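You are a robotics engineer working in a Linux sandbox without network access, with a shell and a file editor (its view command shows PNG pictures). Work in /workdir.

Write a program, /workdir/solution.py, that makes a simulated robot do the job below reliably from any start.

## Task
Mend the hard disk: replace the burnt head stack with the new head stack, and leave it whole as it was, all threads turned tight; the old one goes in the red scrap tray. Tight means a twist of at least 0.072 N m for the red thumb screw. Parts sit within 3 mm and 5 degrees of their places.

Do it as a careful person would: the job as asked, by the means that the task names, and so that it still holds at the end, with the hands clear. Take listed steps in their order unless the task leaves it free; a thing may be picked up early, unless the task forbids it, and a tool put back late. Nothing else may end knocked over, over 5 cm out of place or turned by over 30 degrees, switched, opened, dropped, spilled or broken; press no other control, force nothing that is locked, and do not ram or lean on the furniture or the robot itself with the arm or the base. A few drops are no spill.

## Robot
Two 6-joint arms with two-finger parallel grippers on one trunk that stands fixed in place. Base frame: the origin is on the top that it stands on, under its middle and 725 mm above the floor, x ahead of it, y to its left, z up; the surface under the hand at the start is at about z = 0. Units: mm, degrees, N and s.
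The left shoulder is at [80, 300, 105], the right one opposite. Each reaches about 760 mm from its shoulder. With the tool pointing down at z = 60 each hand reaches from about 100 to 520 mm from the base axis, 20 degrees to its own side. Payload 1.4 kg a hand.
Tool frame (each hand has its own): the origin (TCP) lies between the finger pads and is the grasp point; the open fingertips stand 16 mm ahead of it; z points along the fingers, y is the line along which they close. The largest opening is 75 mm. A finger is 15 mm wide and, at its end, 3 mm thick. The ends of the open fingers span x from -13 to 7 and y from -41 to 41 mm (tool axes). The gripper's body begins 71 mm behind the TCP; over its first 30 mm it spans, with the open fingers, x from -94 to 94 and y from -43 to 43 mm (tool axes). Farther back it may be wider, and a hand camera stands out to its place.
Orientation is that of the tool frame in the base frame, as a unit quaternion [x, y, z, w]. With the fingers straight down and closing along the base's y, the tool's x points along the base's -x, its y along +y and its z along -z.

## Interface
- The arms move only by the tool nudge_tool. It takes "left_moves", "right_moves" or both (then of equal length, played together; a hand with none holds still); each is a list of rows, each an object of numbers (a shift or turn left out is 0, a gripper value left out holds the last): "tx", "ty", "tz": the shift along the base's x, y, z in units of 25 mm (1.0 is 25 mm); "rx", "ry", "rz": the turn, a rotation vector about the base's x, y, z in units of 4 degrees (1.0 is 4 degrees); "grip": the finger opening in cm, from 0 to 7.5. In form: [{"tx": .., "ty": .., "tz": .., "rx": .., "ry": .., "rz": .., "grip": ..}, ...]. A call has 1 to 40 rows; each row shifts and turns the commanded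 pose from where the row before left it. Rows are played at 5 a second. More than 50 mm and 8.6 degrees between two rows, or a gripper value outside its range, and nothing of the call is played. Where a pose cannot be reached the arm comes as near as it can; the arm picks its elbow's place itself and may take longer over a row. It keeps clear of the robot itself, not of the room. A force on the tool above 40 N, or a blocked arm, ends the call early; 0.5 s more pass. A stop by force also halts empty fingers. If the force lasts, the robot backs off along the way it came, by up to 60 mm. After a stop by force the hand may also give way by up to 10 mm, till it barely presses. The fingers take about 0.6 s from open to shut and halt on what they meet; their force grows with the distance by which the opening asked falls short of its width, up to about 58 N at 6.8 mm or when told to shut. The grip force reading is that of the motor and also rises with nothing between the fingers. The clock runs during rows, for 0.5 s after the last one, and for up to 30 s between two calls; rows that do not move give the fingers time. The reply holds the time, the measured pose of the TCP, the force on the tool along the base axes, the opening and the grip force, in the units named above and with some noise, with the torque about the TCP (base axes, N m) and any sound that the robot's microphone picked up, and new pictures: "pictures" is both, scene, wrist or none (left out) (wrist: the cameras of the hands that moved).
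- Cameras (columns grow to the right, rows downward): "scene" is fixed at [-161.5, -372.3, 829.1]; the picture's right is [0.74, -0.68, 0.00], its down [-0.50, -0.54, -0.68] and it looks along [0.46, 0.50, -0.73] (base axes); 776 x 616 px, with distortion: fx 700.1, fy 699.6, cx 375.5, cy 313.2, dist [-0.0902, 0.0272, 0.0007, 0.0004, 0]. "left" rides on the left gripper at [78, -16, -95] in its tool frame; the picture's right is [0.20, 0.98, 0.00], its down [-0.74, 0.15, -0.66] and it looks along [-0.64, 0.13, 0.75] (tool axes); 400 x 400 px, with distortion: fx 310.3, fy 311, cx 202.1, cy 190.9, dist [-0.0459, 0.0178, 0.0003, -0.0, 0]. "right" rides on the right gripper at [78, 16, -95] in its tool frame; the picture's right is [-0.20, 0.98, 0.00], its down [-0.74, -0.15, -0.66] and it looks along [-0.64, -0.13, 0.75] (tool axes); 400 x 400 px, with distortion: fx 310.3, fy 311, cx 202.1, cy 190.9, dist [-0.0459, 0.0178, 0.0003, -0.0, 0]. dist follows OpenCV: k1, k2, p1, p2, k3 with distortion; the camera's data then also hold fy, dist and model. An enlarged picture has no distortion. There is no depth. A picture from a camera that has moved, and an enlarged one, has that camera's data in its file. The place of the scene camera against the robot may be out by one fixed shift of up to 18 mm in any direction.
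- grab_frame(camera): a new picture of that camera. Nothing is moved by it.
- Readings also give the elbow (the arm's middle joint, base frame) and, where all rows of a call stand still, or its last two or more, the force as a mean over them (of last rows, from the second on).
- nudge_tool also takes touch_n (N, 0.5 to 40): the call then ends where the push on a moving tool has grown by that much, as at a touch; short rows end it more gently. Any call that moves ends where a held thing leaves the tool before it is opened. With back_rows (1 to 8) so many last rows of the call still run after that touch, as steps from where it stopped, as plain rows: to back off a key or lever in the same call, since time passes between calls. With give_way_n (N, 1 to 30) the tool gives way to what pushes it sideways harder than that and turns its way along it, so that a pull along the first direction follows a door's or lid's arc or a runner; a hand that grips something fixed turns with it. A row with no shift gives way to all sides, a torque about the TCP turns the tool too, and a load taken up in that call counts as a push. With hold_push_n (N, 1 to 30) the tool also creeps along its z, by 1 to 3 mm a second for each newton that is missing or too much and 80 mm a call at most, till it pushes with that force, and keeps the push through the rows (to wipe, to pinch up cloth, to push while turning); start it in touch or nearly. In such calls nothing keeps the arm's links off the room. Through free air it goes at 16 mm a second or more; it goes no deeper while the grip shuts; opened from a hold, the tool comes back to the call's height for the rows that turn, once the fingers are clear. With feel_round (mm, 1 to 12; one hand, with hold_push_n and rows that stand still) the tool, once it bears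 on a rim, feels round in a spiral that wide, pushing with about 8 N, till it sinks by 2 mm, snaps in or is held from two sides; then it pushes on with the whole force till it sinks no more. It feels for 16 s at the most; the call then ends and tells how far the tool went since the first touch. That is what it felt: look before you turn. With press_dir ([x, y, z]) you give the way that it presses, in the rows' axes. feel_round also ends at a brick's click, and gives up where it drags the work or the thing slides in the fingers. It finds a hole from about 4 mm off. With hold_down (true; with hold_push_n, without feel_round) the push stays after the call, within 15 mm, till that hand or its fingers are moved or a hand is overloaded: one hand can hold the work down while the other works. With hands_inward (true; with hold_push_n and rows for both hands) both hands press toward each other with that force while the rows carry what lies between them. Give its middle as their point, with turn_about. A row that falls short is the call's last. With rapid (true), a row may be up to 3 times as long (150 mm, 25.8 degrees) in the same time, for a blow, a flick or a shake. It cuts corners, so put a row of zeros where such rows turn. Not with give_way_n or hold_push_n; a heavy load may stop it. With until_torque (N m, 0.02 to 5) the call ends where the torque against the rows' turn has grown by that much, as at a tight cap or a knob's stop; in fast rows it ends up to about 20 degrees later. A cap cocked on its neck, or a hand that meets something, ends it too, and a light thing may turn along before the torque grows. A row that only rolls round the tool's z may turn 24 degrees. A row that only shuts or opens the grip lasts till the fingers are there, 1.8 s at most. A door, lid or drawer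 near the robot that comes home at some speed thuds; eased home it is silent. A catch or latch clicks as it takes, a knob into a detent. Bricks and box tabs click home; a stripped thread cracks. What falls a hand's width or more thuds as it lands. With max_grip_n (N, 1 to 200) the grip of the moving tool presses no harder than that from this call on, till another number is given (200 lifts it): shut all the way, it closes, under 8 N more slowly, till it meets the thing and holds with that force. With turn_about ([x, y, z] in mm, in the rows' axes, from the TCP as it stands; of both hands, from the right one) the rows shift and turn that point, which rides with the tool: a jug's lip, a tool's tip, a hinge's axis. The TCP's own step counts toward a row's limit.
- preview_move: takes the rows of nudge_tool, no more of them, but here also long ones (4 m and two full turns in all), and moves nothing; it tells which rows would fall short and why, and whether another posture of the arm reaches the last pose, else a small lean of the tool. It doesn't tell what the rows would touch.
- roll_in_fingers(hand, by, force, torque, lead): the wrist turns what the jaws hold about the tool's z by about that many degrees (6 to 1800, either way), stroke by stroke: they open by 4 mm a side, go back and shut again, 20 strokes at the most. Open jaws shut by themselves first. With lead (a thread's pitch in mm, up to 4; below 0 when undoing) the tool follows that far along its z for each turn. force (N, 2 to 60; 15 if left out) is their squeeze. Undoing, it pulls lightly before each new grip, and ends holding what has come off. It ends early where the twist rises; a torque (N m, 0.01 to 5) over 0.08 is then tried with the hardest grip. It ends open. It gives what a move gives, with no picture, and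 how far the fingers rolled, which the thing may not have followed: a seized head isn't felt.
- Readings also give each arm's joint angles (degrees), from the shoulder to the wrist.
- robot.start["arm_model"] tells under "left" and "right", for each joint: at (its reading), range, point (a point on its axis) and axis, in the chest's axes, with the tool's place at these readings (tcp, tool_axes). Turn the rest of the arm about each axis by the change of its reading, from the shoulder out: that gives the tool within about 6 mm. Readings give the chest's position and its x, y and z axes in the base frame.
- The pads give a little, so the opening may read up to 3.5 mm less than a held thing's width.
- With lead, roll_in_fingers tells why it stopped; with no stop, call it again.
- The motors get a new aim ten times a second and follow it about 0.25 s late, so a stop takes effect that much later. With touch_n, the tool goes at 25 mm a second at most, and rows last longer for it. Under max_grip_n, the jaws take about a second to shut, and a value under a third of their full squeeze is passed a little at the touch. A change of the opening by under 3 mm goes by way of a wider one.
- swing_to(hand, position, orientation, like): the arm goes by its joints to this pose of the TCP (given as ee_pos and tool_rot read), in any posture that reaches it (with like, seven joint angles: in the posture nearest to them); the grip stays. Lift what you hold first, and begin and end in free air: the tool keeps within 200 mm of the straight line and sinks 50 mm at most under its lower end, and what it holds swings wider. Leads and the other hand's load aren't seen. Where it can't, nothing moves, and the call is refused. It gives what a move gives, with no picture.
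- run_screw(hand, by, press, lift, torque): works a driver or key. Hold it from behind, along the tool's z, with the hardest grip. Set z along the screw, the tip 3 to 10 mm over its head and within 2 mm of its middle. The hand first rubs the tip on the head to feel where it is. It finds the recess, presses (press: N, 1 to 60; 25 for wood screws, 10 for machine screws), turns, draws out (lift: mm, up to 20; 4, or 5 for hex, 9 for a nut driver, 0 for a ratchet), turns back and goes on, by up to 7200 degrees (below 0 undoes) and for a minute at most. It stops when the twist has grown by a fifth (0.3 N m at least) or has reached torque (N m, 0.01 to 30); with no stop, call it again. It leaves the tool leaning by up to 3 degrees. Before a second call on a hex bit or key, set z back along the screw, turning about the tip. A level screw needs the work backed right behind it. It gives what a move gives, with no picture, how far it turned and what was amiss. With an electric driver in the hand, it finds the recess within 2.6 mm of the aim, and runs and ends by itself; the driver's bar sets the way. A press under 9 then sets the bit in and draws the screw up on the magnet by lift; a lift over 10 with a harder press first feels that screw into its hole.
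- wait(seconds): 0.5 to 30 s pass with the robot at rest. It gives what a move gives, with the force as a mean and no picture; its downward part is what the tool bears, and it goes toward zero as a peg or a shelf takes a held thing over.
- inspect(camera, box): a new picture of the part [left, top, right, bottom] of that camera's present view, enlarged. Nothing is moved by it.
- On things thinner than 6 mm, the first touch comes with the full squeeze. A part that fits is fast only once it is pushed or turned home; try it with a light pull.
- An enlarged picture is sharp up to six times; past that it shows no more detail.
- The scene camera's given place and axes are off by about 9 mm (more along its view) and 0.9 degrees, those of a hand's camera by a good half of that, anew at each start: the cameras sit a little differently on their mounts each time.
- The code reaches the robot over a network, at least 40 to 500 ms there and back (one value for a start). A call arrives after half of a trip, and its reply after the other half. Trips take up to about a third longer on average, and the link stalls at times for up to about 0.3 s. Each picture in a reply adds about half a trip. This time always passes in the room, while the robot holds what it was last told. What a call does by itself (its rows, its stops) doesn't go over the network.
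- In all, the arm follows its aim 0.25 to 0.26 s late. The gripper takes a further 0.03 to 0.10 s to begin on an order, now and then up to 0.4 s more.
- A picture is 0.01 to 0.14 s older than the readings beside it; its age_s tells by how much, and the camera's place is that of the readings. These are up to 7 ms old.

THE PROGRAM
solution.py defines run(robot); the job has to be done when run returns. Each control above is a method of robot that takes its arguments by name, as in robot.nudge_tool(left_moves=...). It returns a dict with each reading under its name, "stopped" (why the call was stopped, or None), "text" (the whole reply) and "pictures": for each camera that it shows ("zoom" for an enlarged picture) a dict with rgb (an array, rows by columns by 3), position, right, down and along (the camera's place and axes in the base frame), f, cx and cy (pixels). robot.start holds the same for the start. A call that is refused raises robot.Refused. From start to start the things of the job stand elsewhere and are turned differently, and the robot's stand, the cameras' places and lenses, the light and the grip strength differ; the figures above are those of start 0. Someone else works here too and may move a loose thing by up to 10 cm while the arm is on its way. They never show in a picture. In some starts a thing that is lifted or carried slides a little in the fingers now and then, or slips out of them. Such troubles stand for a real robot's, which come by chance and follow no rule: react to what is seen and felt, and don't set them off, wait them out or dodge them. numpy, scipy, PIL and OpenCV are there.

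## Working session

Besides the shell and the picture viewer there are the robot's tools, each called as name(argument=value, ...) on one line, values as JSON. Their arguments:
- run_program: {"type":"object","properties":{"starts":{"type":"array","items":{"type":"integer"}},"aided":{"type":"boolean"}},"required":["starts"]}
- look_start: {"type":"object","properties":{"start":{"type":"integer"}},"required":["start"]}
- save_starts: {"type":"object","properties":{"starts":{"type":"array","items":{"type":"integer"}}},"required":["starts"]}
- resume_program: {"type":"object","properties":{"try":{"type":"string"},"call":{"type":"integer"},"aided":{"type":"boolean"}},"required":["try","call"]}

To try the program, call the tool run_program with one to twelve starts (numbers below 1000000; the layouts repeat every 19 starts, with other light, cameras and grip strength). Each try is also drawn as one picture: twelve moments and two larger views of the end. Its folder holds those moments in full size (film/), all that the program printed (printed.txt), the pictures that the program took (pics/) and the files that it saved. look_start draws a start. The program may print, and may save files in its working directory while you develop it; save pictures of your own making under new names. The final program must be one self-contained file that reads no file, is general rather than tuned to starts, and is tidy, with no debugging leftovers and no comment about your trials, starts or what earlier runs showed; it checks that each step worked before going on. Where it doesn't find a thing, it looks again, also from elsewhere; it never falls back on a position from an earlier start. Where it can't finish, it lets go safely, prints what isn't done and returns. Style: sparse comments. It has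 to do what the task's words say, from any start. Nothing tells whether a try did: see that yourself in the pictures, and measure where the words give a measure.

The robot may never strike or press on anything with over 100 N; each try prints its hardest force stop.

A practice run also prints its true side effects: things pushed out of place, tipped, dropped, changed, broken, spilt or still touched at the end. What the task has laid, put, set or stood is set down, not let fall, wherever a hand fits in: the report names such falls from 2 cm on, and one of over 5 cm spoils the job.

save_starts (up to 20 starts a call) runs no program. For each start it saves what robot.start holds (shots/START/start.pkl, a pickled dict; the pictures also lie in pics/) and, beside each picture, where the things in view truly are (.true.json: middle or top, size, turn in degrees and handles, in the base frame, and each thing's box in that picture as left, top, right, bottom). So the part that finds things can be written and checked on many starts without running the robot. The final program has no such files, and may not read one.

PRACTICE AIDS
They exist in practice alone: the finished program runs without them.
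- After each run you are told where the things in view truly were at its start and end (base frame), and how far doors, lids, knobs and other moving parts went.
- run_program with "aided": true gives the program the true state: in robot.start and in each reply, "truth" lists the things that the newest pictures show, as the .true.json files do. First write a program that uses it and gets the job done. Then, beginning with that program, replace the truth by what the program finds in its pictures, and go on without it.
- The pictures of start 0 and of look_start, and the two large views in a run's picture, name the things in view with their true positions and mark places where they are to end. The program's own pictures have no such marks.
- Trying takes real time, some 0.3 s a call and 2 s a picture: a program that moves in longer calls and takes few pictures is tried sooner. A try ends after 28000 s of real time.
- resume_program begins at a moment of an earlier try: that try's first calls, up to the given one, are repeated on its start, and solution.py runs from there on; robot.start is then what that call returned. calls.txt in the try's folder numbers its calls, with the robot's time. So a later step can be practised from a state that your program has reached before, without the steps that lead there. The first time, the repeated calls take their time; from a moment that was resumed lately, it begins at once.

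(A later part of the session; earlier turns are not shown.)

```bash
cd /workdir; ls -R runs/002_start1; head -c 600 runs/002_start1/printed.txt; cat runs/002_start1/calls.txt; python3 -c "
import cv2,glob,numpy as np
f=sorted(glob.glob('runs/002_start1/pics/*zoom*.png'))
ims=[cv2.imread(x) for x in f]
cv2.imwrite('v/a.jpg',np.vstack([np.hstack(ims[0:2]),np.hstack(ims[2:4])]))
cv2.imwrite('v/b.jpg',np.vstack([np.hstack(ims[4:6]),np.hstack(ims[7:9])]))
"
```

```text
runs/002_start1:
calls.txt
film
film.png
pics
printed.txt
solution.py

runs/002_start1/film:
00_0s.png
01_0s.png
02_0s.png
03_0s.png
04_0s.png
05_0s.png
06_4s.png
07_4s.png
08_4s.png
09_4s.png
10_4s.png
11_4s.png

runs/002_start1/pics:
000_left.json
000_left.png
000_right.json
000_right.png
000_scene.json
000_scene.png
001_zoom.json
001_zoom.png
002_zoom.json
002_zoom.png
003_zoom.json
003_zoom.png
004_zoom.json
004_zoom.png
005_zoom.json
005_zoom.png
006_zoom.json
006_zoom.png
007_zoom.json
007_zoom.png
008_zoom.json
008_zoom.png
009_zoom.json
009_zoom.png
/workdir/runs/002_start1 ['Refused', 'start']
[{'name': 'new head stack', 'centre': [314.0, 104.0, 7.0], 'size': [78.0, 39.0, 13.0], 'yaw': -176.0, 'tilt': 4, 'foot_top_z': [-2.0, 17.0]}, {'name': 'hard disk cover', 'centre': [310.0, 0.0, 32.0], 'size': [102.0, 147.0, 35.0], 'yaw': -90.0, 'tilt': 0, 'foot_top_z': [14.0, 49.0]}, {'name': 'red thumb screw', 'centre': [244.0, 44.0, 34.0], 'size': [15.0, 15.0, 22.0], 'yaw': -90.0, 'tilt': 0, 'foot_top_z': [23.0, 45.0]}, {'name': 'red thumb screw', 'centre': [376.0, 43.0, 34.0], 'size': [15.0, 15.0, 22.0], 'yaw': -90.0, 'tilt': 0, 'foot_top_z': [231 0.2 s inspect
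2 0.7 s inspect
3 1.1 s inspect
4 1.6 s inspect
5 2.0 s inspect
6 2.4 s inspect
7 2.8 s inspect
8 3.2 s inspect
9 3.7 s inspect
```

View /workdir/v/a.jpg

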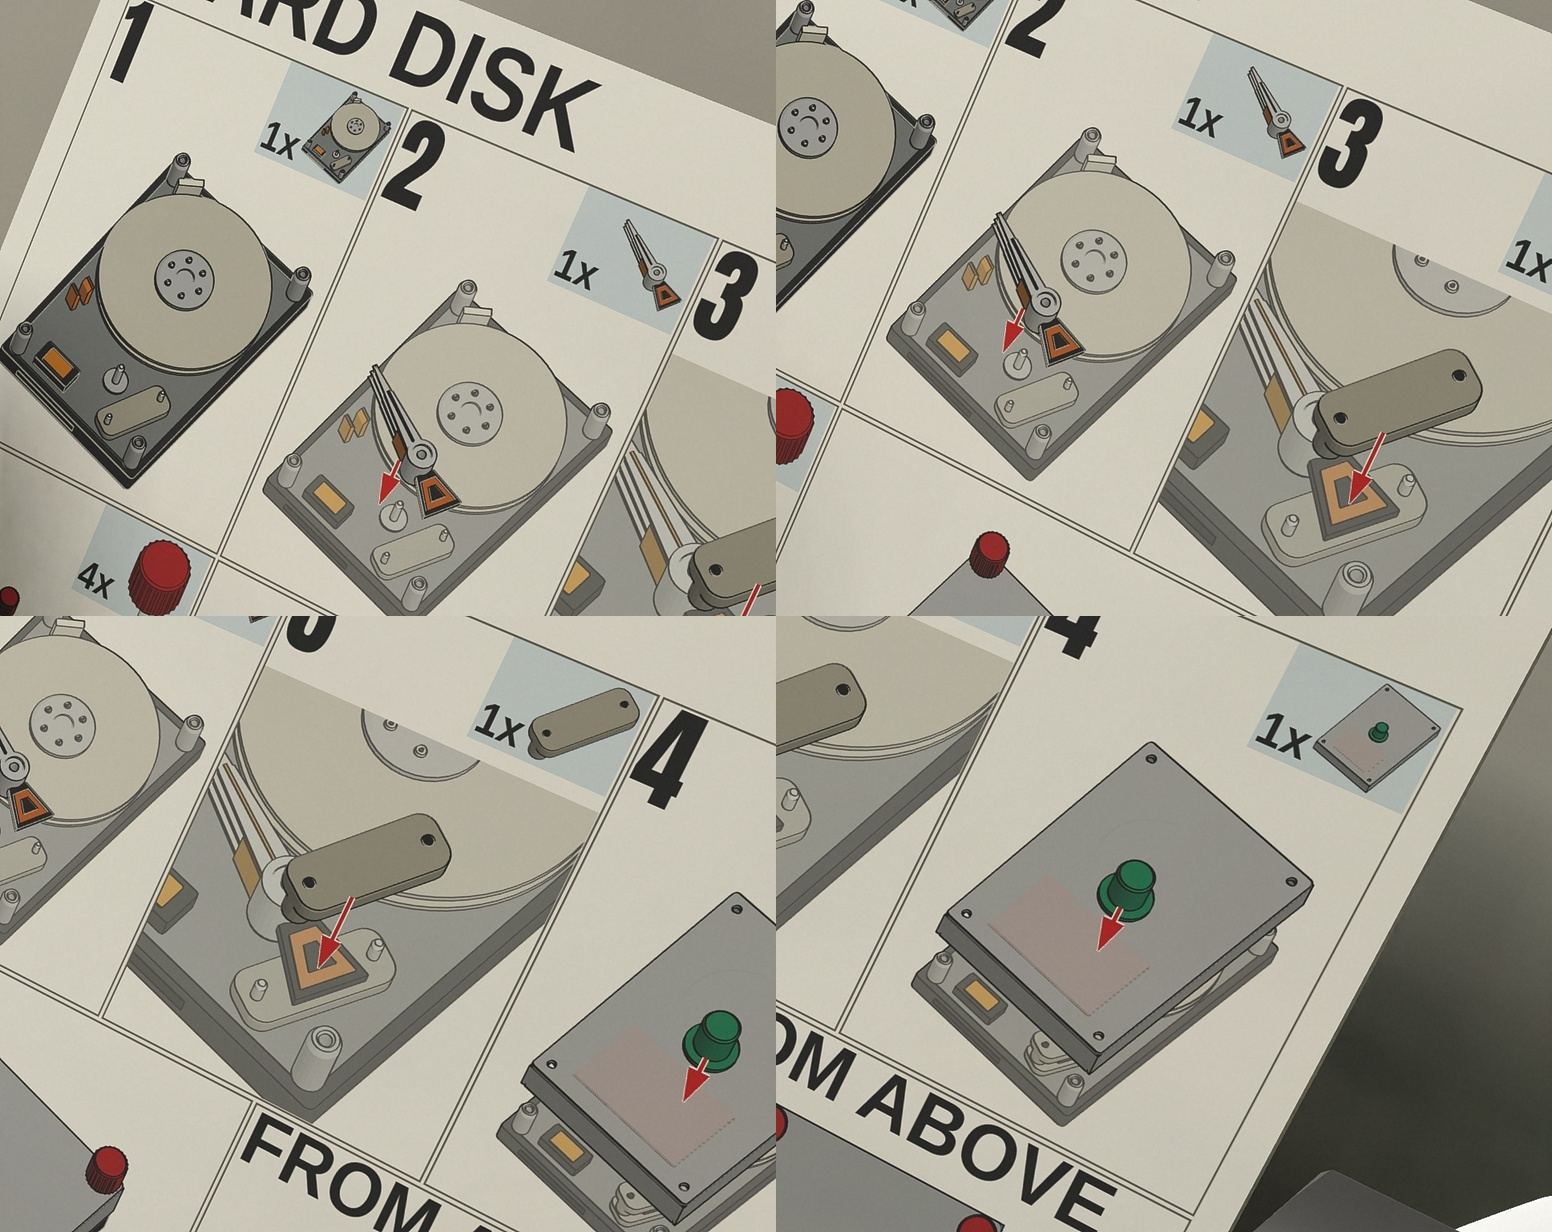

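View /workdir/v/b.jpg

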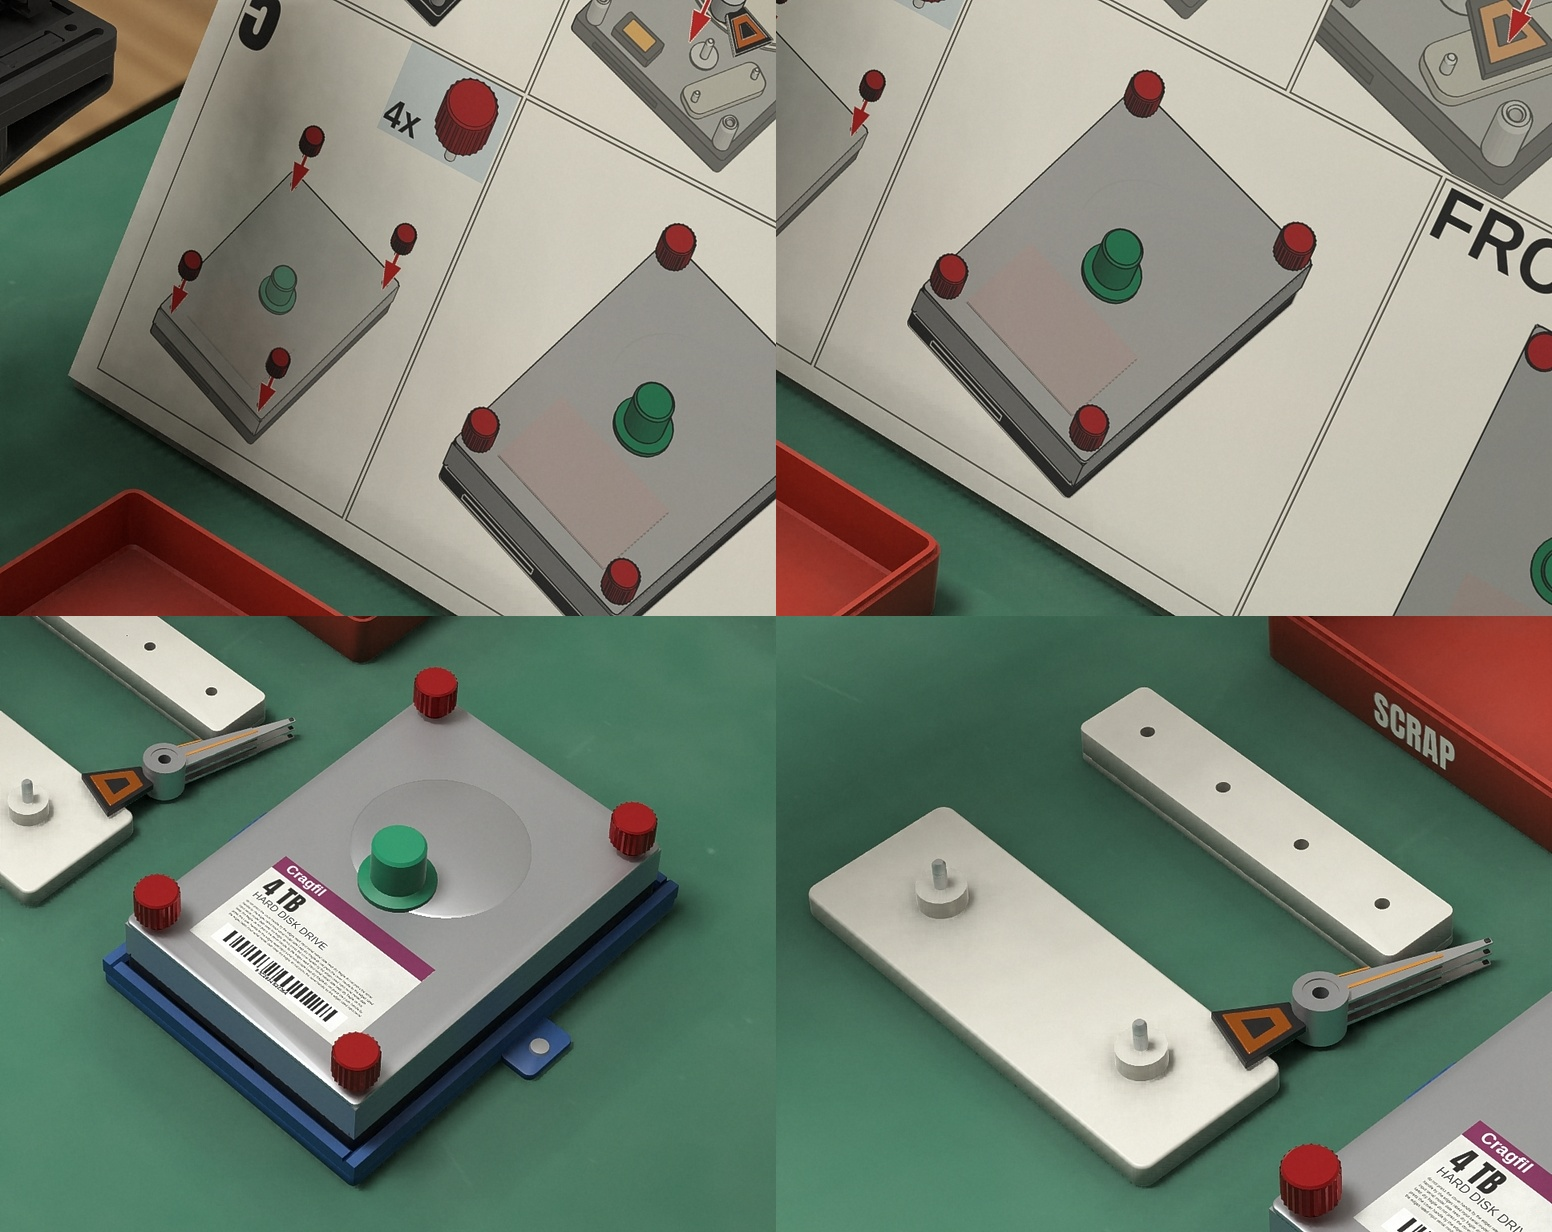

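```bash
cd /workdir; cat > solution.py <<'EOF'
import numpy as np, cv2, os, sys, time, pickle
from scipy.spatial.transform import Rotation as Rot
np.set_printoptions(precision=2,suppress=True,linewidth=200)
def run(robot):
    def show(tag,r):
        R=Rot.from_quat(r['left_tool_rot'])
        print(tag,r['clock'],r['left_ee_pos'],(R*Rot.from_quat([0,1,0,0]).inv()).as_rotvec(degrees=True),r['left_wrist_force'],r['left_joint angles'],r['stopped'],round(time.time()-t0,1))
    t0=time.time()
    show('start',robot.start)
    for i in range(3):
        r=robot.nudge_tool(left_moves=[{}]); show('zero',r)
    print(r['text'])
    n=8
    rows=[{'tx':-140/25/n,'ty':-293/25/n,'rz':-56/4/n}]*n
    print(robot.preview_move(left_moves=rows)['text'])
    r=robot.nudge_tool(left_moves=rows,pictures='both'); show('go',r)
    for i in range(2):
        r=robot.nudge_tool(left_moves=[{}]); show('zero',r)
    r=robot.inspect(camera='left',box=[0,0,400,400]); print(r['text'],r.keys()); print({k:(v if k!='rgb' else v.shape) for k,v in r['pictures']['zoom'].items()})
    r=robot.inspect(camera='left',box=[100,50,300,150]); print(r['text']); print({k:(v if k!='rgb' else v.shape) for k,v in r['pictures']['zoom'].items()})
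    r=robot.grab_frame(camera='left'); print(r['text'],r.keys())
    r=robot.nudge_tool(left_moves=[{'tz':-0.6}]*2,pictures='wrist'); show('down',r)
    for ax in ['tx','ty','tz']:
        for s in [1,-1]:
            for i in range(8):
                r=robot.nudge_tool(left_moves=[{ax:s*1/25}]); show(ax+str(s),r)
    for g in [5,3,1.5,0]:
        r=robot.nudge_tool(left_moves=[{'grip':g}],pictures='wrist'); show('g',r); print(r['left_opening'],r['left_grasp_force'])
    for z in [50,100,150]:
        print(robot.preview_move(left_moves=[{'tz':z/25}])['text'])
EOF
```

```text
(no output)
```

run_program(starts=[0], aided=true)

```text
start 0: the program ran to its end; ended at 52 s after 66 calls; force stops 0; side effects: none; picture: runs/003_start0/film.png
truly, at the start (base frame, mm): new head stack middle [102.0, 44.0, 7.0], turned 82.0 degrees; hard disk cover middle [260.0, 0.0, 32.0], turned -90.0 degrees; red thumb screw middle [194.0, 44.0, 34.0], turned -90.0 degrees; red thumb screw middle [326.0, 43.0, 34.0], turned -90.0 degrees; red thumb screw middle [194.0, -43.0, 34.0], turned -90.0 degrees; red thumb screw middle [326.0, -44.0, 34.0], turned -90.0 degrees; red scrap tray top [395.0, 160.0, 4.0], turned -90.0 degrees; slim laptop drive middle [415.0, -350.0, 23.0], turned -90.0 degrees; red scrap tray middle [395.0, 160.0, 12.0], turned -90.0 degrees; yellow shock pad middle [410.0, -445.0, 3.0], turned -96.0 degrees; orange sealing frame middle [252.0, -355.0, 7.0], turned -88.0 degrees; screw holder middle [290.0, 165.0, 6.0], turned -90.0 degrees; head stack stand middle [208.0, 165.0, 12.0], turned -90.0 degrees; rugged case shell middle [260.0, -520.0, 23.0], turned -90.0 degrees; portable drive leaflet middle [584.0, -520.0, 133.0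], turned -90.0 degrees; hard disk leaflet middle [573.0, -45.0, 133.0], turned -89.0 degrees
truly, at the end (base frame, mm): new head stack middle [102.0, 44.0, 7.0], turned 82.0 degrees; hard disk cover middle [260.0, 0.0, 32.0], turned -90.0 degrees; red thumb screw middle [194.0, 44.0, 34.0], turned -90.0 degrees; red thumb screw middle [326.0, 43.0, 34.0], turned -90.0 degrees; red thumb screw middle [194.0, -43.0, 34.0], turned -90.0 degrees; red thumb screw middle [326.0, -44.0, 34.0], turned -90.0 degrees; red scrap tray top [395.0, 160.0, 4.0], turned -90.0 degrees; hard disk body middle [260.0, 0.0, 17.0], turned -90.0 degrees; slim laptop drive middle [415.0, -350.0, 23.0], turned -90.0 degrees; screw holder middle [290.0, 165.0, 6.0], turned -90.0 degrees; head stack stand middle [208.0, 165.0, 12.0], turned -90.0 degrees; yellow shock pad middle [410.0, -445.0, 3.0], turned -96.0 degrees; orange sealing frame middle [252.0, -355.0, 7.0], turned -88.0 degrees; red scrap tray middle [395.0, 160.0, 12.0], turned -90.0 degrees; rugged case shell middle [260.0, -520.0, 23.0], turned -90.0 degrees; portable drive leaflet middle [584.0, -520.0, 133.0], turned -90.0 degrees
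74.7, 88.4, 0.3] None 40.4
tz1 38.2 [254.7, 2.5, 81.0] [ -0.72   2.15 -55.69] [-2.5, 4.5, -3.3] [56.0, 30.4, 0.0, 76.2, 74.8, 88.4, 0.3] None 41.0
tz1 39.0 [255.4, 1.7, 83.2] [ -0.95   1.91 -55.69] [-2.9, 4.1, -2.3] [56.0, 30.4, 0.0, 75.7, 75.1, 88.4, 0.3] None 41.6
tz1 39.8 [255.3, 1.7, 84.3] [ -0.95   1.91 -55.69] [-2.7, 4.1, -2.6] [56.0, 30.4, 0.0, 75.4, 75.4, 88.4, 0.3] None 43.2
tz1 40.6 [255.5, 1.3, 85.4] [ -0.95   1.91 -55.79] [-3.2, 5.0, -2.9] [56.0, 30.4, 0.0, 75.2, 75.6, 88.4, 0.3] None 43.9
tz-1 41.4 [255.6, 1.4, 85.8] [ -0.95   1.91 -55.69] [-2.2, 3.2, -2.6] [56.0, 30.4, 0.0, 75.1, 75.7, 88.4, 0.3] None 44.8
tz-1 42.2 [255.5, 1.1, 85.8] [ -0.95   1.79 -55.79] [-0.5, 1.6, -1.7] [56.1, 30.4, 0.0, 75.1, 75.7, 88.4, 0.3] None 45.3
tz-1 43.0 [255.7, 1.0, 85.8] [ -0.95   1.79 -55.79] [-0.3, 1.7, -1.4] [56.0, 30.4, 0.0, 75.1, 75.6, 88.4, 0.3] None 45.9
tz-1 43.8 [255.9, 0.8, 85.7] [ -0.95   1.67 -55.79] [-0.1, 0.8, 0.0] [56.0, 30.4, 0.0, 75.1, 75.6, 88.4, 0.3] None 46.6
tz-1 44.6 [255.9, 0.8, 85.7] [ -0.95   1.67 -55.79] [-0.1, 0.4, 0.6] [56.0, 30.4, 0.0, 75.1, 75.5, 88.4, 0.3] None 47.4
tz-1 45.5 [255.7, 0.6, 85.8] [ -0.95   1.67 -55.79] [1.8, -2.5, 0.0] [56.1, 30.4, 0.0, 75.1, 75.5, 88.4, 0.3] None 49.0
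tz-1 46.2 [256.0, -0.2, 85.5] [ -1.07   1.55 -55.79] [0.4, -1.1, 1.4] [56.1, 30.4, 0.0, 75.1, 75.3, 88.4, 0.3] None 49.7
tz-1 47.0 [256.2, -0.5, 85.4] [ -1.07   1.43 -55.79] [0.8, -1.2, 1.7] [56.1, 30.4, 0.0, 75.1, 75.2, 88.4, 0.3] None 50.5
g 48.0 [256.2, -0.4, 85.3] [ -1.07   1.55 -55.79] [-0.4, 0.0, 0.0] [56.0, 30.4, 0.0, 75.1, 75.2, 88.4, 0.3] None 52.0
49.9 0.1
g 49.1 [257.2, -2.0, 84.9] [ -1.31   1.07 -55.79] [3.0, -3.7, 2.5] [56.1, 30.4, 0.0, 75.1, 74.7, 88.4, 0.3] None 53.6
29.9 0.1
g 50.2 [257.2, -1.9, 84.8] [ -1.19   0.95 -55.79] [1.9, -2.0, 1.9] [56.1, 30.4, 0.0, 75.1, 74.7, 88.6, 0.3] None 55.3
15.1 0.1
g 51.2 [257.2, -1.9, 84.7] [ -1.19   0.95 -55.79] [3.0, -4.0, 2.2] [56.1, 30.4, 0.0, 75.2, 74.7, 88.5, 0.3] None 57.1
0.0 44.2
every row is in reach
left hand would fall short: row 1 (row 1: joint 4 at its end (1 is at the shoulder); short by 44.0 mm and 0.0 degrees; no clear posture reaches the last pose from here; it does with the tool turned by [-3.0, -15.0, 0.0] degrees about the base axes)
left hand would fall short: row 1 (row 1: joint 4 at its end (1 is at the shoulder); short by 94.0 mm and 0.0 degrees; no clear posture reaches the last pose from here; it does with the tool turned by [-6.0, -29.0, 0.0] degrees about the base axes)
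```

```bash
cd /workdir; cut -c1-330 runs/003_start0/printed.txt | head -85; ls runs/003_start0/pics/*.png; cat > mont.py <<'EOF'
import sys,cv2,numpy as np,os
def mont(files,out,cols=4,h=400):
    ims=[]
    for f in files:
        im=cv2.imread(f) if isinstance(f,str) else f
        im=cv2.resize(im,(int(im.shape[1]*h/im.shape[0]),h),interpolation=cv2.INTER_AREA if im.shape[0]>h else cv2.INTER_CUBIC)
        if isinstance(f,str): cv2.putText(im,os.path.basename(f)[:-4],(4,14),0,0.45,(0,255,255),1)
        ims.append(im)
    w=max(i.shape[1] for i in ims)
    ims=[np.pad(i,((0,2),(0,w-i.shape[1]+2),(0,0))) for i in ims]
    cols=min(cols,len(ims))
    while len(ims)%cols: ims.append(ims[0]*0)
    cv2.imwrite(out,np.vstack([np.hstack(ims[i:i+cols]) for i in range(0,len(ims),cols)]))
if __name__=='__main__':
    mont(sys.argv[3:],'/workdir/v/a.jpg',int(sys.argv[1]),int(sys.argv[2]))
EOF
python3 mont.py 4 400 runs/003_start0/pics/0{0[1-9],[1-9]?}_{left,zoom}.png 2>&1 | tail -1 || true; python3 mont.py 4 400 $(ls runs/003_start0/pics/*.png | grep -v scene | grep -v 000_)
```

```text
start 0.0 [397.4, 292.9, 112.3] [-0.92  0.69  0.34] [0.1, -0.3, 0.7] [0.6, 25.1, 0.0, 76.8, 78.7, 89.1, 0.9] None 0.0
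zero 1.3 [397.5, 292.6, 112.3] [-0.92  0.57  0.23] [-0.1, 0.2, 0.5] [0.7, 25.1, 0.0, 76.8, 78.7, 89.1, 0.9] None 0.9
zero 2.1 [397.5, 292.6, 112.3] [-0.92  0.57  0.23] [-0.4, -0.7, 0.4] [0.7, 25.1, 0.0, 76.8, 78.7, 89.1, 0.9] None 1.7
zero 2.9 [397.5, 292.6, 112.3] [-0.92  0.57  0.23] [-0.6, -0.2, -0.3] [0.7, 25.1, 0.0, 76.8, 78.7, 89.1, 0.9] None 2.4
clock: 2.9
left_ee_pos: [397.5, 292.6, 112.3]
left_tool_rot: [-0.002, 1.0, -0.008, -0.005]
left_wrist_force: [-0.6, -0.2, -0.3]
left_mean force: [-0.15, 0.05, -0.14]
left_ft_torque: [0.04, 0.01, 0.04]
left_opening: 75.1
left_grasp_force: 0.1
left_joint angles: [0.7, 25.1, 0.0, 76.8, 78.7, 89.1, 0.9]
left_elbow: [191.9, 297.9, 344.0]
right_ee_pos: [398.9, -294.2, 121.3]
right_tool_rot: [0.003, 1.0, 0.007, -0.008]
right_wrist_force: [0.5, -0.4, -0.7]
right_mean force: [-0.21, -0.03, -0.13]
right_ft_torque: [-0.02, 0.01, 0.02]
right_opening: 75.1
right_grasp_force: 0.1
right_joint angles: [0.5, 25.8, 0.0, 73.8, 81.3, 89.2, 0.8]
right_elbow: [194.9, -298.9, 342.9]
left joints allow a turn about the tool's z of: [120.0, -120.0]
chest position: [-0.1, -0.0, 105.1]
chest axes: [[1.0, 0.0, 0.0], [0.0, 1.0, 0.0], [0.0, 0.0, 1.0]]
every row is in reach
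go 5.2 [257.1, -3.1, 113.7] [ -2.02   0.12 -55.02] [-5.8, 6.3, -3.6] [56.0, 29.7, 0.0, 69.5, 80.0, 88.2, 1.1] None 6.6
zero 6.2 [254.8, -0.3, 114.5] [ -1.43   0.95 -55.18] [-3.8, 7.3, -3.6] [56.1, 29.7, 0.0, 69.3, 81.1, 88.3, 1.0] None 7.4
zero 7.0 [254.8, -0.4, 114.5] [ -1.55   0.95 -55.18] [-5.1, 6.5, -4.2] [56.1, 29.8, 0.0, 69.3, 81.1, 88.3, 1.0] None 8.0
0.97 times; it has an f, cx and cy of its own dict_keys(['stopped', 'text', '0.97 times; it has an f, cx and cy of its own', 'truth', 'pictures'])
{'position': array([199.2,  55.9, 211.2]), 'right': array([ 0.69,  0.73, -0.03]), 'down': array([ 0.57, -0.51,  0.65]), 'along': array([ 0.46, -0.46, -0.76]), 'f': 302.0, 'cx': 202.0, 'cy': 190.9, 'age_s': 0.027, 'rgb': (400, 400, 3)}
1.97 times; it has an f, cx and cy of its own
{'position': array([199.2,  55.9, 211.2]), 'right': array([ 0.69,  0.73, -0.03]), 'down': array([ 0.57, -0.51,  0.65]), 'along': array([ 0.46, -0.46, -0.76]), 'f': 612.5, 'cx': 204.1, 'cy': 380.8, 'age_s': 0.033, 'rgb': (400, 400, 3)}
taken dict_keys(['stopped', 'text', 'taken', 'truth', 'pictures'])
down 8.4 [254.3, 0.2, 92.1] [ -1.31   1.31 -55.18] [0.3, -0.3, 1.6] [56.2, 29.7, 0.0, 74.6, 76.2, 88.3, 1.0] None 11.3
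tx1 9.2 [256.3, -2.7, 91.2] [ -1.79   0.48 -55.18] [0.3, -2.2, 2.0] [56.1, 29.7, 0.0, 74.6, 75.2, 88.3, 0.9] None 12.0
tx1 10.1 [256.4, -2.7, 91.1] [ -1.79   0.48 -55.28] [-1.2, 0.0, 1.6] [56.1, 29.8, 0.0, 74.6, 75.2, 88.3, 0.9] None 12.6
tx1 10.8 [256.5, -2.7, 90.9] [ -1.79   0.48 -55.28] [-1.9, 1.6, 1.3] [56.1, 29.8, 0.0, 74.6, 75.2, 88.3, 0.8] None 13.2
tx1 11.7 [256.6, -2.4, 89.7] [ -1.67   0.71 -55.28] [-3.6, 3.2, 0.1] [56.1, 30.0, 0.0, 74.6, 75.2, 88.3, 0.8] None 14.8
tx1 12.4 [256.9, -2.4, 88.6] [ -1.55   0.83 -55.43] [-2.6, 3.9, -0.2] [56.1, 30.1, 0.0, 74.6, 75.3, 88.3, 0.7] None 15.6
tx1 13.3 [257.1, -2.3, 88.6] [ -1.55   0.83 -55.53] [-4.4, 4.2, -0.2] [56.1, 30.2, 0.0, 74.6, 75.3, 88.3, 0.6] None 16.3
tx1 14.1 [258.5, -1.2, 88.3] [ -1.55   0.95 -55.53] [-3.8, 4.4, -1.5] [55.8, 30.2, 0.0, 74.6, 75.3, 88.3, 0.4] None 17.1
tx1 14.9 [258.6, -0.7, 86.4] [ -1.31   1.19 -55.53] [-6.0, 5.9, -2.4] [55.7, 30.6, 0.0, 74.6, 75.3, 88.3, 0.2] None 17.9
tx-1 15.7 [258.7, -0.7, 86.4] [ -1.31   1.19 -55.53] [-3.6, 4.5, -1.8] [55.7, 30.6, 0.0, 74.6, 75.3, 88.3, 0.2] None 18.5
tx-1 16.5 [258.7, -0.8, 86.5] [ -1.31   1.19 -55.53] [-2.7, 3.0, -0.6] [55.7, 30.5, 0.0, 74.6, 75.3, 88.3, 0.2] None 19.2
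tx-1 17.4 [258.6, -0.9, 86.5] [ -1.31   1.19 -55.53] [-1.1, 2.0, -0.8] [55.8, 30.5, 0.0, 74.6, 75.3, 88.3, 0.2] None 20.6
tx-1 18.2 [258.5, -1.1, 86.5] [ -1.43   1.19 -55.53] [0.3, 0.7, 0.8] [55.8, 30.5, 0.0, 74.6, 75.2, 88.3, 0.2] None 21.3
tx-1 19.0 [258.4, -1.2, 86.5] [ -1.43   1.07 -55.53] [0.3, -1.6, 2.0] [55.8, 30.5, 0.0, 74.6, 75.2, 88.3, 0.2] None 21.9
tx-1 19.8 [258.2, -1.6, 86.7] [ -1.43   1.07 -55.53] [1.2, -0.5, 1.9] [55.9, 30.5, 0.0, 74.6, 75.2, 88.3, 0.3] None 22.4
tx-1 20.6 [257.8, -1.9, 86.7] [ -1.43   1.07 -55.69] [1.9, -2.5, 2.7] [56.0, 30.5, 0.0, 74.6, 75.2, 88.3, 0.3] None 23.0
tx-1 21.4 [256.9, -1.2, 85.3] [ -1.31   1.43 -55.69] [2.9, -3.5, 2.2] [56.0, 30.5, 0.0, 74.9, 75.1, 88.3, 0.3] None 23.6
ty1 22.2 [256.8, -1.3, 85.2] [ -1.31   1.31 -55.69] [3.2, -3.5, 1.8] [56.0, 30.5, 0.0, 74.9, 75.1, 88.3, 0.3] None 24.3
ty1 23.0 [256.3, 0.2, 83.7] [ -1.19   1.67 -55.69] [3.1, -4.4, 2.8] [56.0, 30.5, 0.0, 75.4, 74.9, 88.3, 0.3] None 26.1
ty1 23.8 [256.3, 0.9, 82.8] [ -0.95   1.67 -55.69] [3.3, -5.7, 2.4] [55.9, 30.5, 0.0, 75.6, 74.9, 88.3, 0.3] None 26.7
ty1 24.6 [255.8, 2.0, 81.3] [ -0.83   2.03 -55.59] [3.7, -5.0, 1.9] [55.9, 30.5, 0.0, 76.0, 74.8, 88.3, 0.3] None 27.3
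ty1 25.4 [255.7, 3.2, 80.2] [ -0.71   2.14 -55.53] [4.3, -6.0, 2.9] [55.8, 30.4, 0.0, 76.4, 74.6, 88.4, 0.2] None 28.1
ty1 26.2 [255.1, 4.6, 78.2] [ -0.6    2.38 -55.43] [4.5, -7.5, 0.7] [55.8, 30.4, 0.0, 76.9, 74.5, 88.4, 0.2] None 28.8
ty1 27.0 [255.0, 4.9, 77.7] [ -0.6    2.38 -55.43] [4.8, -5.4, 1.8] [55.8, 30.4, 0.0, 77.0, 74.4, 88.4, 0.2] None 29.5
ty1 27.8 [254.7, 5.3, 76.7] [ -0.48   2.62 -55.43] [5.2, -6.7, 2.0] [55.7, 30.4, 0.0, 77.3, 74.3, 88.4, 0.2] None 30.3
ty-1 28.6 [254.7, 5.3, 76.7] [ -0.48   2.62 -55.43] [3.5, -6.8, 2.0] [55.7, 30.4, 0.0, 77.3, 74.2, 88.4, 0.2] None 31.8
ty-1 29.4 [254.6, 5.3, 76.7] [ -0.48   2.62 -55.43] [2.8, -4.7, -0.1] [55.8, 30.4, 0.0, 77.3, 74.3, 88.4, 0.2] None 32.4
ty-1 30.2 [254.3, 5.1, 76.7] [ -0.48   2.62 -55.58] [1.5, -4.1, 0.6] [55.8, 30.4, 0.0, 77.3, 74.3, 88.4, 0.2] None 33.0
ty-1 31.0 [254.2, 5.2, 76.7] [ -0.48   2.62 -55.58] [-0.4, -1.9, -0.3] [55.8, 30.4, 0.0, 77.3, 74.3, 88.4, 0.2] None 33.6
ty-1 31.8 [253.8, 5.0, 76.7] [ -0.48   2.62 -55.58] [1.1, -0.3, -0.2] [55.9, 30.4, 0.0, 77.3, 74.3, 88.4, 0.3] None 34.2
ty-1 32.6 [253.3, 4.7, 76.8] [ -0.48   2.62 -55.68] [-1.0, 2.5, -2.7] [56.0, 30.4, 0.0, 77.3, 74.3, 88.4, 0.3] None 34.9
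ty-1 33.4 [253.1, 4.7, 76.9] [ -0.48   2.74 -55.68] [-2.5, 3.8, -2.7] [56.0, 30.4, 0.0, 77.3, 74.4, 88.4, 0.3] None 35.6
ty-1 34.2 [253.2, 4.6, 77.0] [ -0.48   2.62 -55.68] [-2.5, 5.4, -2.0] [56.0, 30.4, 0.0, 77.2, 74.4, 88.4, 0.3] None 37.3
tz1 35.0 [253.8, 3.9, 78.0] [ -0.6    2.38 -55.69] [-3.2, 4.0, -2.9] [56.0, 30.4, 0.0, 77.0, 74.4, 88.4, 0.3] None 38.0
tz1 35.8 [254.1, 2.9, 79.0] [ -0.72   2.26 -55.79] [-2.3, 4.2, -3.1] [56.0, 30.4, 0.0, 76.7, 74.4, 88.4, 0.3] None 38.8
tz1 36.6 [254.7, 2.6, 79.3] [ -0.83   2.03 -55.69] [-2.9, 3.4, -2.9] [56.0, 30.4, 0.0, 76.5, 74.5, 88.4, 0.3] None 39.4
tz1 37.4 [254.8, 2.1, 80.8] [ -0.83   2.03 -55.79] [-2.0, 4.1, -2.8] [56.0, 30.4, 0.0, 76.2, 74.7, 88.4, 0.3] None 40.4
tz1 38.2 [254.7, 2.5, 81.0] [ -0.72   2.15 -55.69] [-2.5, 4.5, -3.3] [56.0, 30.4, 0.0, 76.2, 74.8, 88.4, 0.3] None 41.0
tz1 39.0 [255.4, 1.7, 83.2] [ -0.95   1.91 -55.69] [-2.9, 4.1, -2.3] [56.0, 30.4, 0.0, 75.7, 75.1, 88.4, 0.3] None 41.6
tz1 39.8 [255.3, 1.7, 84.3] [ -0.95   1.91 -55.69] [-2.7, 4.1, -2.6] [56.0, 30.4, 0.0, 75.4, 75.4, 88.4, 0.3] None 43.2
tz1 40.6 [255.5, 1.3, 85.4] [ -0.95   1.91 -55.79] [-3.2, 5.0, -2.9] [56.0, 30.4, 0.0, 75.2, 75.6, 88.4, 0.3] None 43.9
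tz-1 41.4 [255.6, 1.4, 85.8] [ -0.95   1.91 -55.69] [-2.2, 3.2, -2.6] [56.0, 30.4, 0.0, 75.1, 75.7, 88.4, 0.3] None 44.8
tz-1 42.2 [255.5, 1.1, 85.8] [ -0.95   1.79 -55.79] [-0.5, 1.6, -1.7] [56.1, 30.4, 0.0, 75.1, 75.7, 88.4, 0.3] None 45.3
tz-1 43.0 [255.7, 1.0, 85.8] [ -0.95   1.79 -55.79] [-0.3, 1.7, -1.4] [56.0, 30.4, 0.0, 75.1, 75.6, 88.4, 0.3] None 45.9
tz-1 43.8 [255.9, 0.8, 85.7] [ -0.95   1.67 -55.79] [-0.1, 0.8, 0.0] [56.0, 30.4, 0.0, 75.1, 75.6, 88.4, 0.3] None 46.6
tz-1 44.6 [255.9, 0.8, 85.7] [ -0.95   1.67 -55.79] [-0.1, 0.4, 0.6] [56.0, 30.4, 0.0, 75.1, 75.5, 88.4, 0.3] None 47.4
tz-1 45.5 [255.7, 0.6, 85.8] [ -0.95   1.67 -55.79] [1.8, -2.5, 0.0] [56.1, 30.4, 0.0, 75.1, 75.5, 88.4, 0.3] None 49.0
tz-1 46.2 [256.0, -0.2, 85.5] [ -1.07   1.55 -55.79] [0.4, -1.1, 1.4] [56.1, 30.4, 0.0, 75.1, 75.3, 88.4, 0.3] None 49.7
tz-1 47.0 [256.2, -0.5, 85.4] [ -1.07   1.43 -55.79] [0.8, -1.2, 1.7] [56.1, 30.4, 0.0, 75.1, 75.2, 88.4, 0.3] None 50.5
g 48.0 [256.2, -0.4, 85.3] [ -1.07   1.55 -55.79] [-0.4, 0.0, 0.0] [56.0, 30.4, 0.0, 75.1, 75.2, 88.4, 0.3] None 52.0
runs/003_start0/pics/000_left.png
runs/003_start0/pics/000_right.png
runs/003_start0/pics/000_scene.png
runs/003_start0/pics/005_left.png
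runs/003_start0/pics/005_scene.png
runs/003_start0/pics/008_zoom.png
runs/003_start0/pics/009_zoom.png
runs/003_start0/pics/010_left.png
runs/003_start0/pics/011_left.png
runs/003_start0/pics/067_left.png
runs/003_start0/pics/068_left.png
runs/003_start0/pics/069_left.png
runs/003_start0/pics/071_left.png
AttributeError: 'NoneType' object has no attribute 'shape'
```

View /workdir/v/a.jpg

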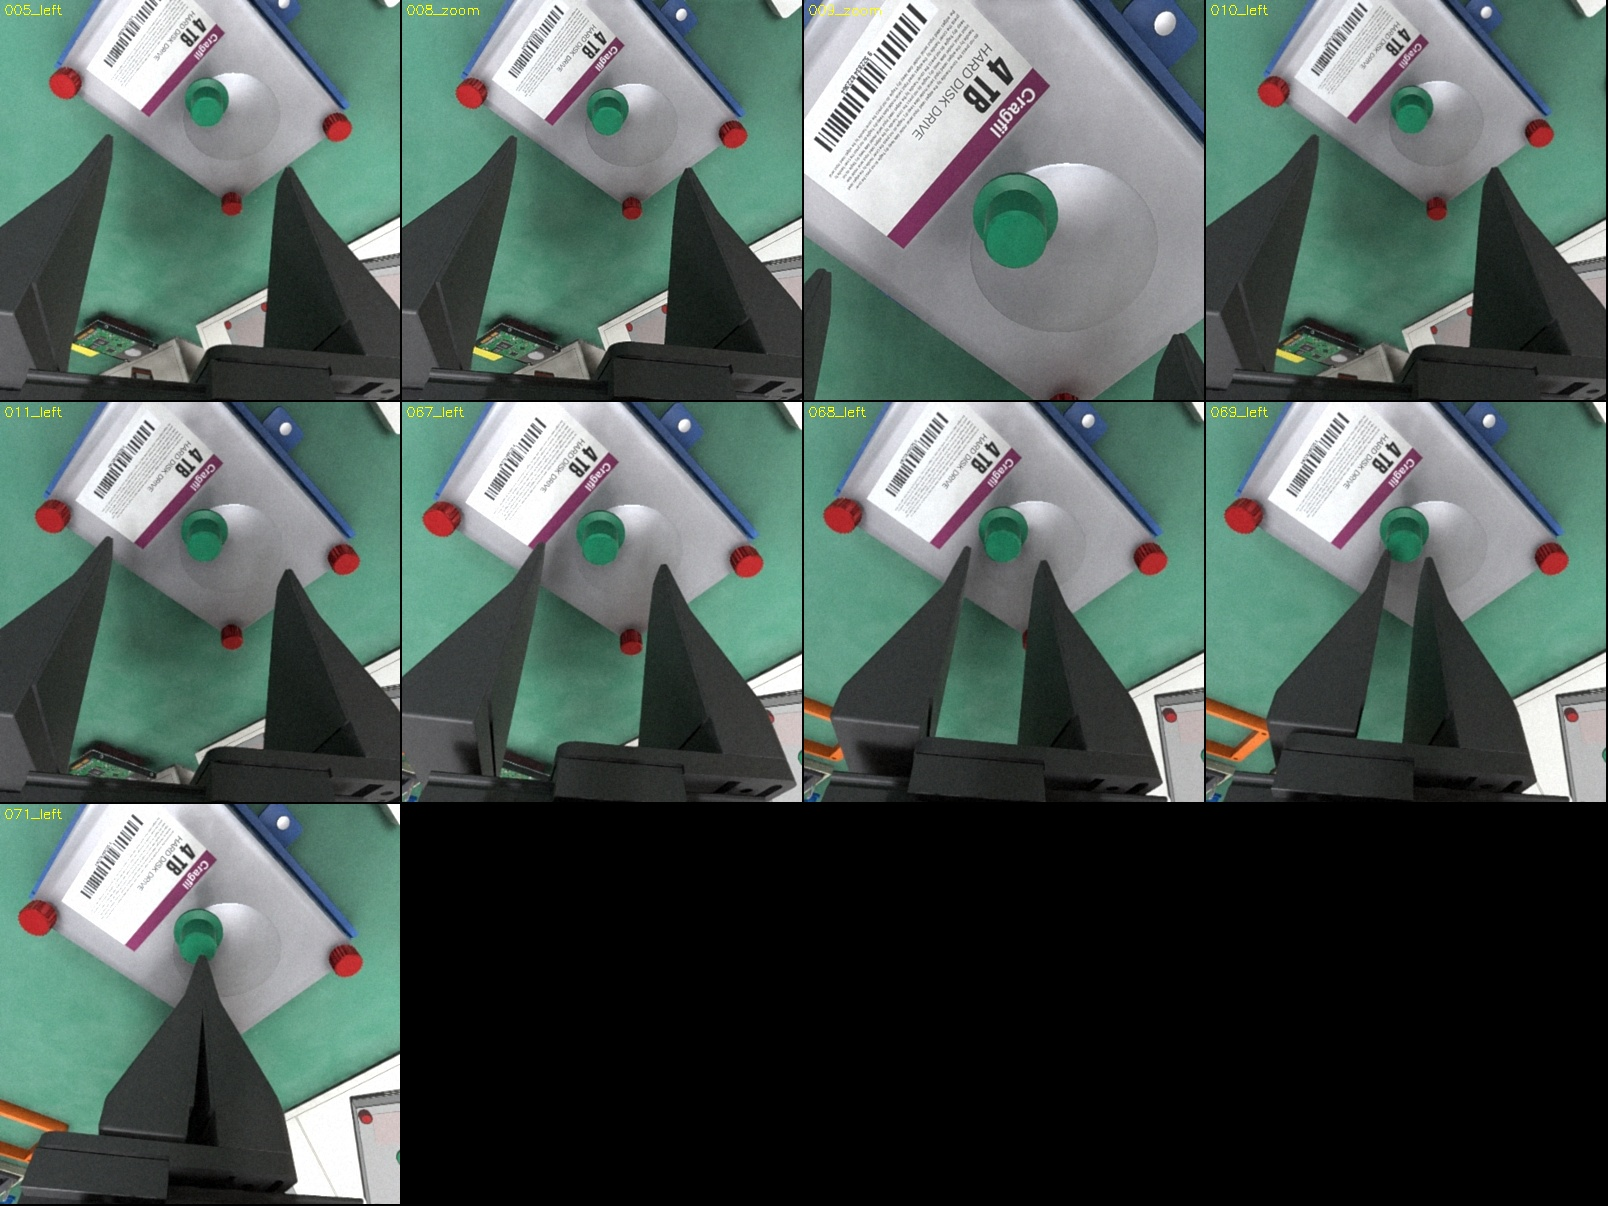

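```bash
cd /workdir; mkdir -p src exp; cat > exp/kin0.py <<'EOF'
import numpy as np, cv2, pickle, time
from scipy.spatial.transform import Rotation as Rot
np.set_printoptions(precision=2,suppress=True,linewidth=200)
JOINTS=[0,1,3,4,5,6]
def rotm(v): return cv2.Rodrigues(np.radians(np.asarray(v,float)))[0]
def rotv(R): return Rot.from_matrix(R).as_rotvec(degrees=True)
def pose(R=np.eye(3),p=(0,0,0)):
    T=np.eye(4);T[:3,:3]=R;T[:3,3]=p;return T
DOWN=np.diag([-1.,1,-1])
class Chain:
    def __init__(s,m,chest):
        s.q0=np.array(m['at'])[JOINTS]; s.p=np.array(m['point'])[JOINTS]+chest
        a=np.array(m['axis'])[JOINTS]; s.a=a/np.linalg.norm(a,axis=1)[:,None]
        s.lim=np.array(m['range'])[JOINTS]
        s.T0=pose(Rot.from_matrix(np.array(m['tool_axes']).T).as_matrix(),np.array(m['tcp'])+chest)
    def fk(s,q,jac=False):
        T=np.eye(4);P=[];A=[]
        for p,a,d in zip(s.p,s.a,q-s.q0):
            P.append(T[:3,:3]@p+T[:3,3]);A.append(T[:3,:3]@a)
            R=rotm(a*d);T=T@pose(R,p-R@p)
        T=T@s.T0
        if not jac: return T
        A=np.array(A);return T,np.vstack([np.radians(np.cross(A,T[:3,3]-np.array(P))).T,A.T])
    def ik(s,T,q):
        q=q.copy()
        for _ in range(40):
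            F,J=s.fk(q,True);e=np.r_[T[:3,3]-F[:3,3],rotv(T[:3,:3]@F[:3,:3].T)]
            if abs(e).max()<1e-3:break
            d=np.linalg.solve(J,e);q+=d*min(1,20/abs(d).max())
        return q
class Arm0:
    def __init__(s,robot,side):
        s.robot=robot;s.side=side;s.ch=Chain(robot.start['arm_model'][side],np.array([0,0,105.]));s.log=[]
        s.read(robot.start);s.cmd=s.ch.T0.copy();s.qc=s.ch.q0.copy()
    def read(s,r):
        s.r=r;s.T=pose(Rot.from_quat(r[s.side+'_tool_rot']).as_matrix(),r[s.side+'_ee_pos']);s.q=np.array(r[s.side+'_joint angles'])[JOINTS]
    def play(s,Ts,tag='',**k):
        rows=[]
        for T in Ts:
            d=(T[:3,3]-s.cmd[:3,3])/25;v=rotv(T[:3,:3]@s.cmd[:3,:3].T)/4
            rows.append(dict(zip(['tx','ty','tz','rx','ry','rz'],map(float,np.r_[d,v]))));s.cmd=T;s.qc=s.ch.ik(T,s.qc)
        r=s.robot.nudge_tool(**{s.side+'_moves':rows},**k);s.read(r)
        s.log.append(dict(tag=tag,cmd=s.cmd,qc=s.qc,q=s.q,T=s.T,r={a:b for a,b in r.items() if a!='pictures'}))
        return r
    def line(s,T,step=25,ang=8):
        d=T[:3,3]-s.cmd[:3,3];v=rotv(T[:3,:3]@s.cmd[:3,:3].T);n=int(max(np.linalg.norm(d)/step,np.linalg.norm(v)/ang))+1
        return [pose(rotm(v*(i+1)/n)@s.cmd[:3,:3],s.cmd[:3,3]+d*(i+1)/n) for i in range(n)]
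EOF
cat exp/kin0.py > solution.py; cat >> solution.py <<'EOF'
def run(robot):
    a=Arm0(robot,'left');rng=np.random.default_rng(1)
    c=np.array([o for o in robot.start['truth'] if o['name']=='hard disk cover'][0]['centre'])
    az=np.degrees(np.arctan2(c[1]-300,c[0]-60))
    pics=[]
    for roll in [0,0,0,30,60,90,90,60,30,0,-30,-60,-90,-90,-60,-30,0,0,45,45,0,-45,-45,0]:
        while True:
            R=rotm([*rng.uniform(-14,14,2),0])@rotm([0,0,az+roll])@DOWN
            z=rng.uniform(85,140)
            p=np.r_[c[:2]+rng.uniform(-30,30,2),z]
            T=pose(R,p);q=a.ch.ik(T,a.qc)
            cam=p+R@[78,-16,-95];ray=R@[-.45,.13,.88];hit=cam+ray*(31-cam[2])/ray[2]
            if (q>a.ch.lim[:,0]+4).all() and (q<a.ch.lim[:,1]-4).all() and np.linalg.norm(hit[:2]-c[:2])<30:break
        a.play(a.line(T)+[T],'go');a.play([T],'rest')
        p=robot.inspect(camera='left',box=[0,0,400,400])['pictures']['zoom'];pics.append((len(a.log)-1,p))
    T=pose(rotm([0,0,az])@DOWN,np.r_[c[:2],105]);q=a.ch.ik(T,a.qc)
    a.play(a.line(T))
    for prof in [[3,3,0],[3,3,2,1,0],[3,3,2,1.5,1,.6,.3,.1,0]]:
        for s in [[1,-1,1,1,1,1],[-1,1,-1,-1,-1,-1],[1,-1,1,1,1,1],[1,-1,-1,1,-1,-1],[-1,1,-1,-1,-1,-1]]:
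            s=np.array(s)*[1,.6,1,1,1,1]
            a.play([a.ch.fk(q+s*k) for k in prof],'prof');e=a.q-q
            a.play([T],'rest');print(len(prof),s,e,a.q-q,a.T[:3,3]-T[:3,3],a.r['left_mean force'])
    pickle.dump(dict(log=a.log,pics=pics,start=robot.start),open('cal.pkl','wb'))
EOF
```

```text
(no output)
```

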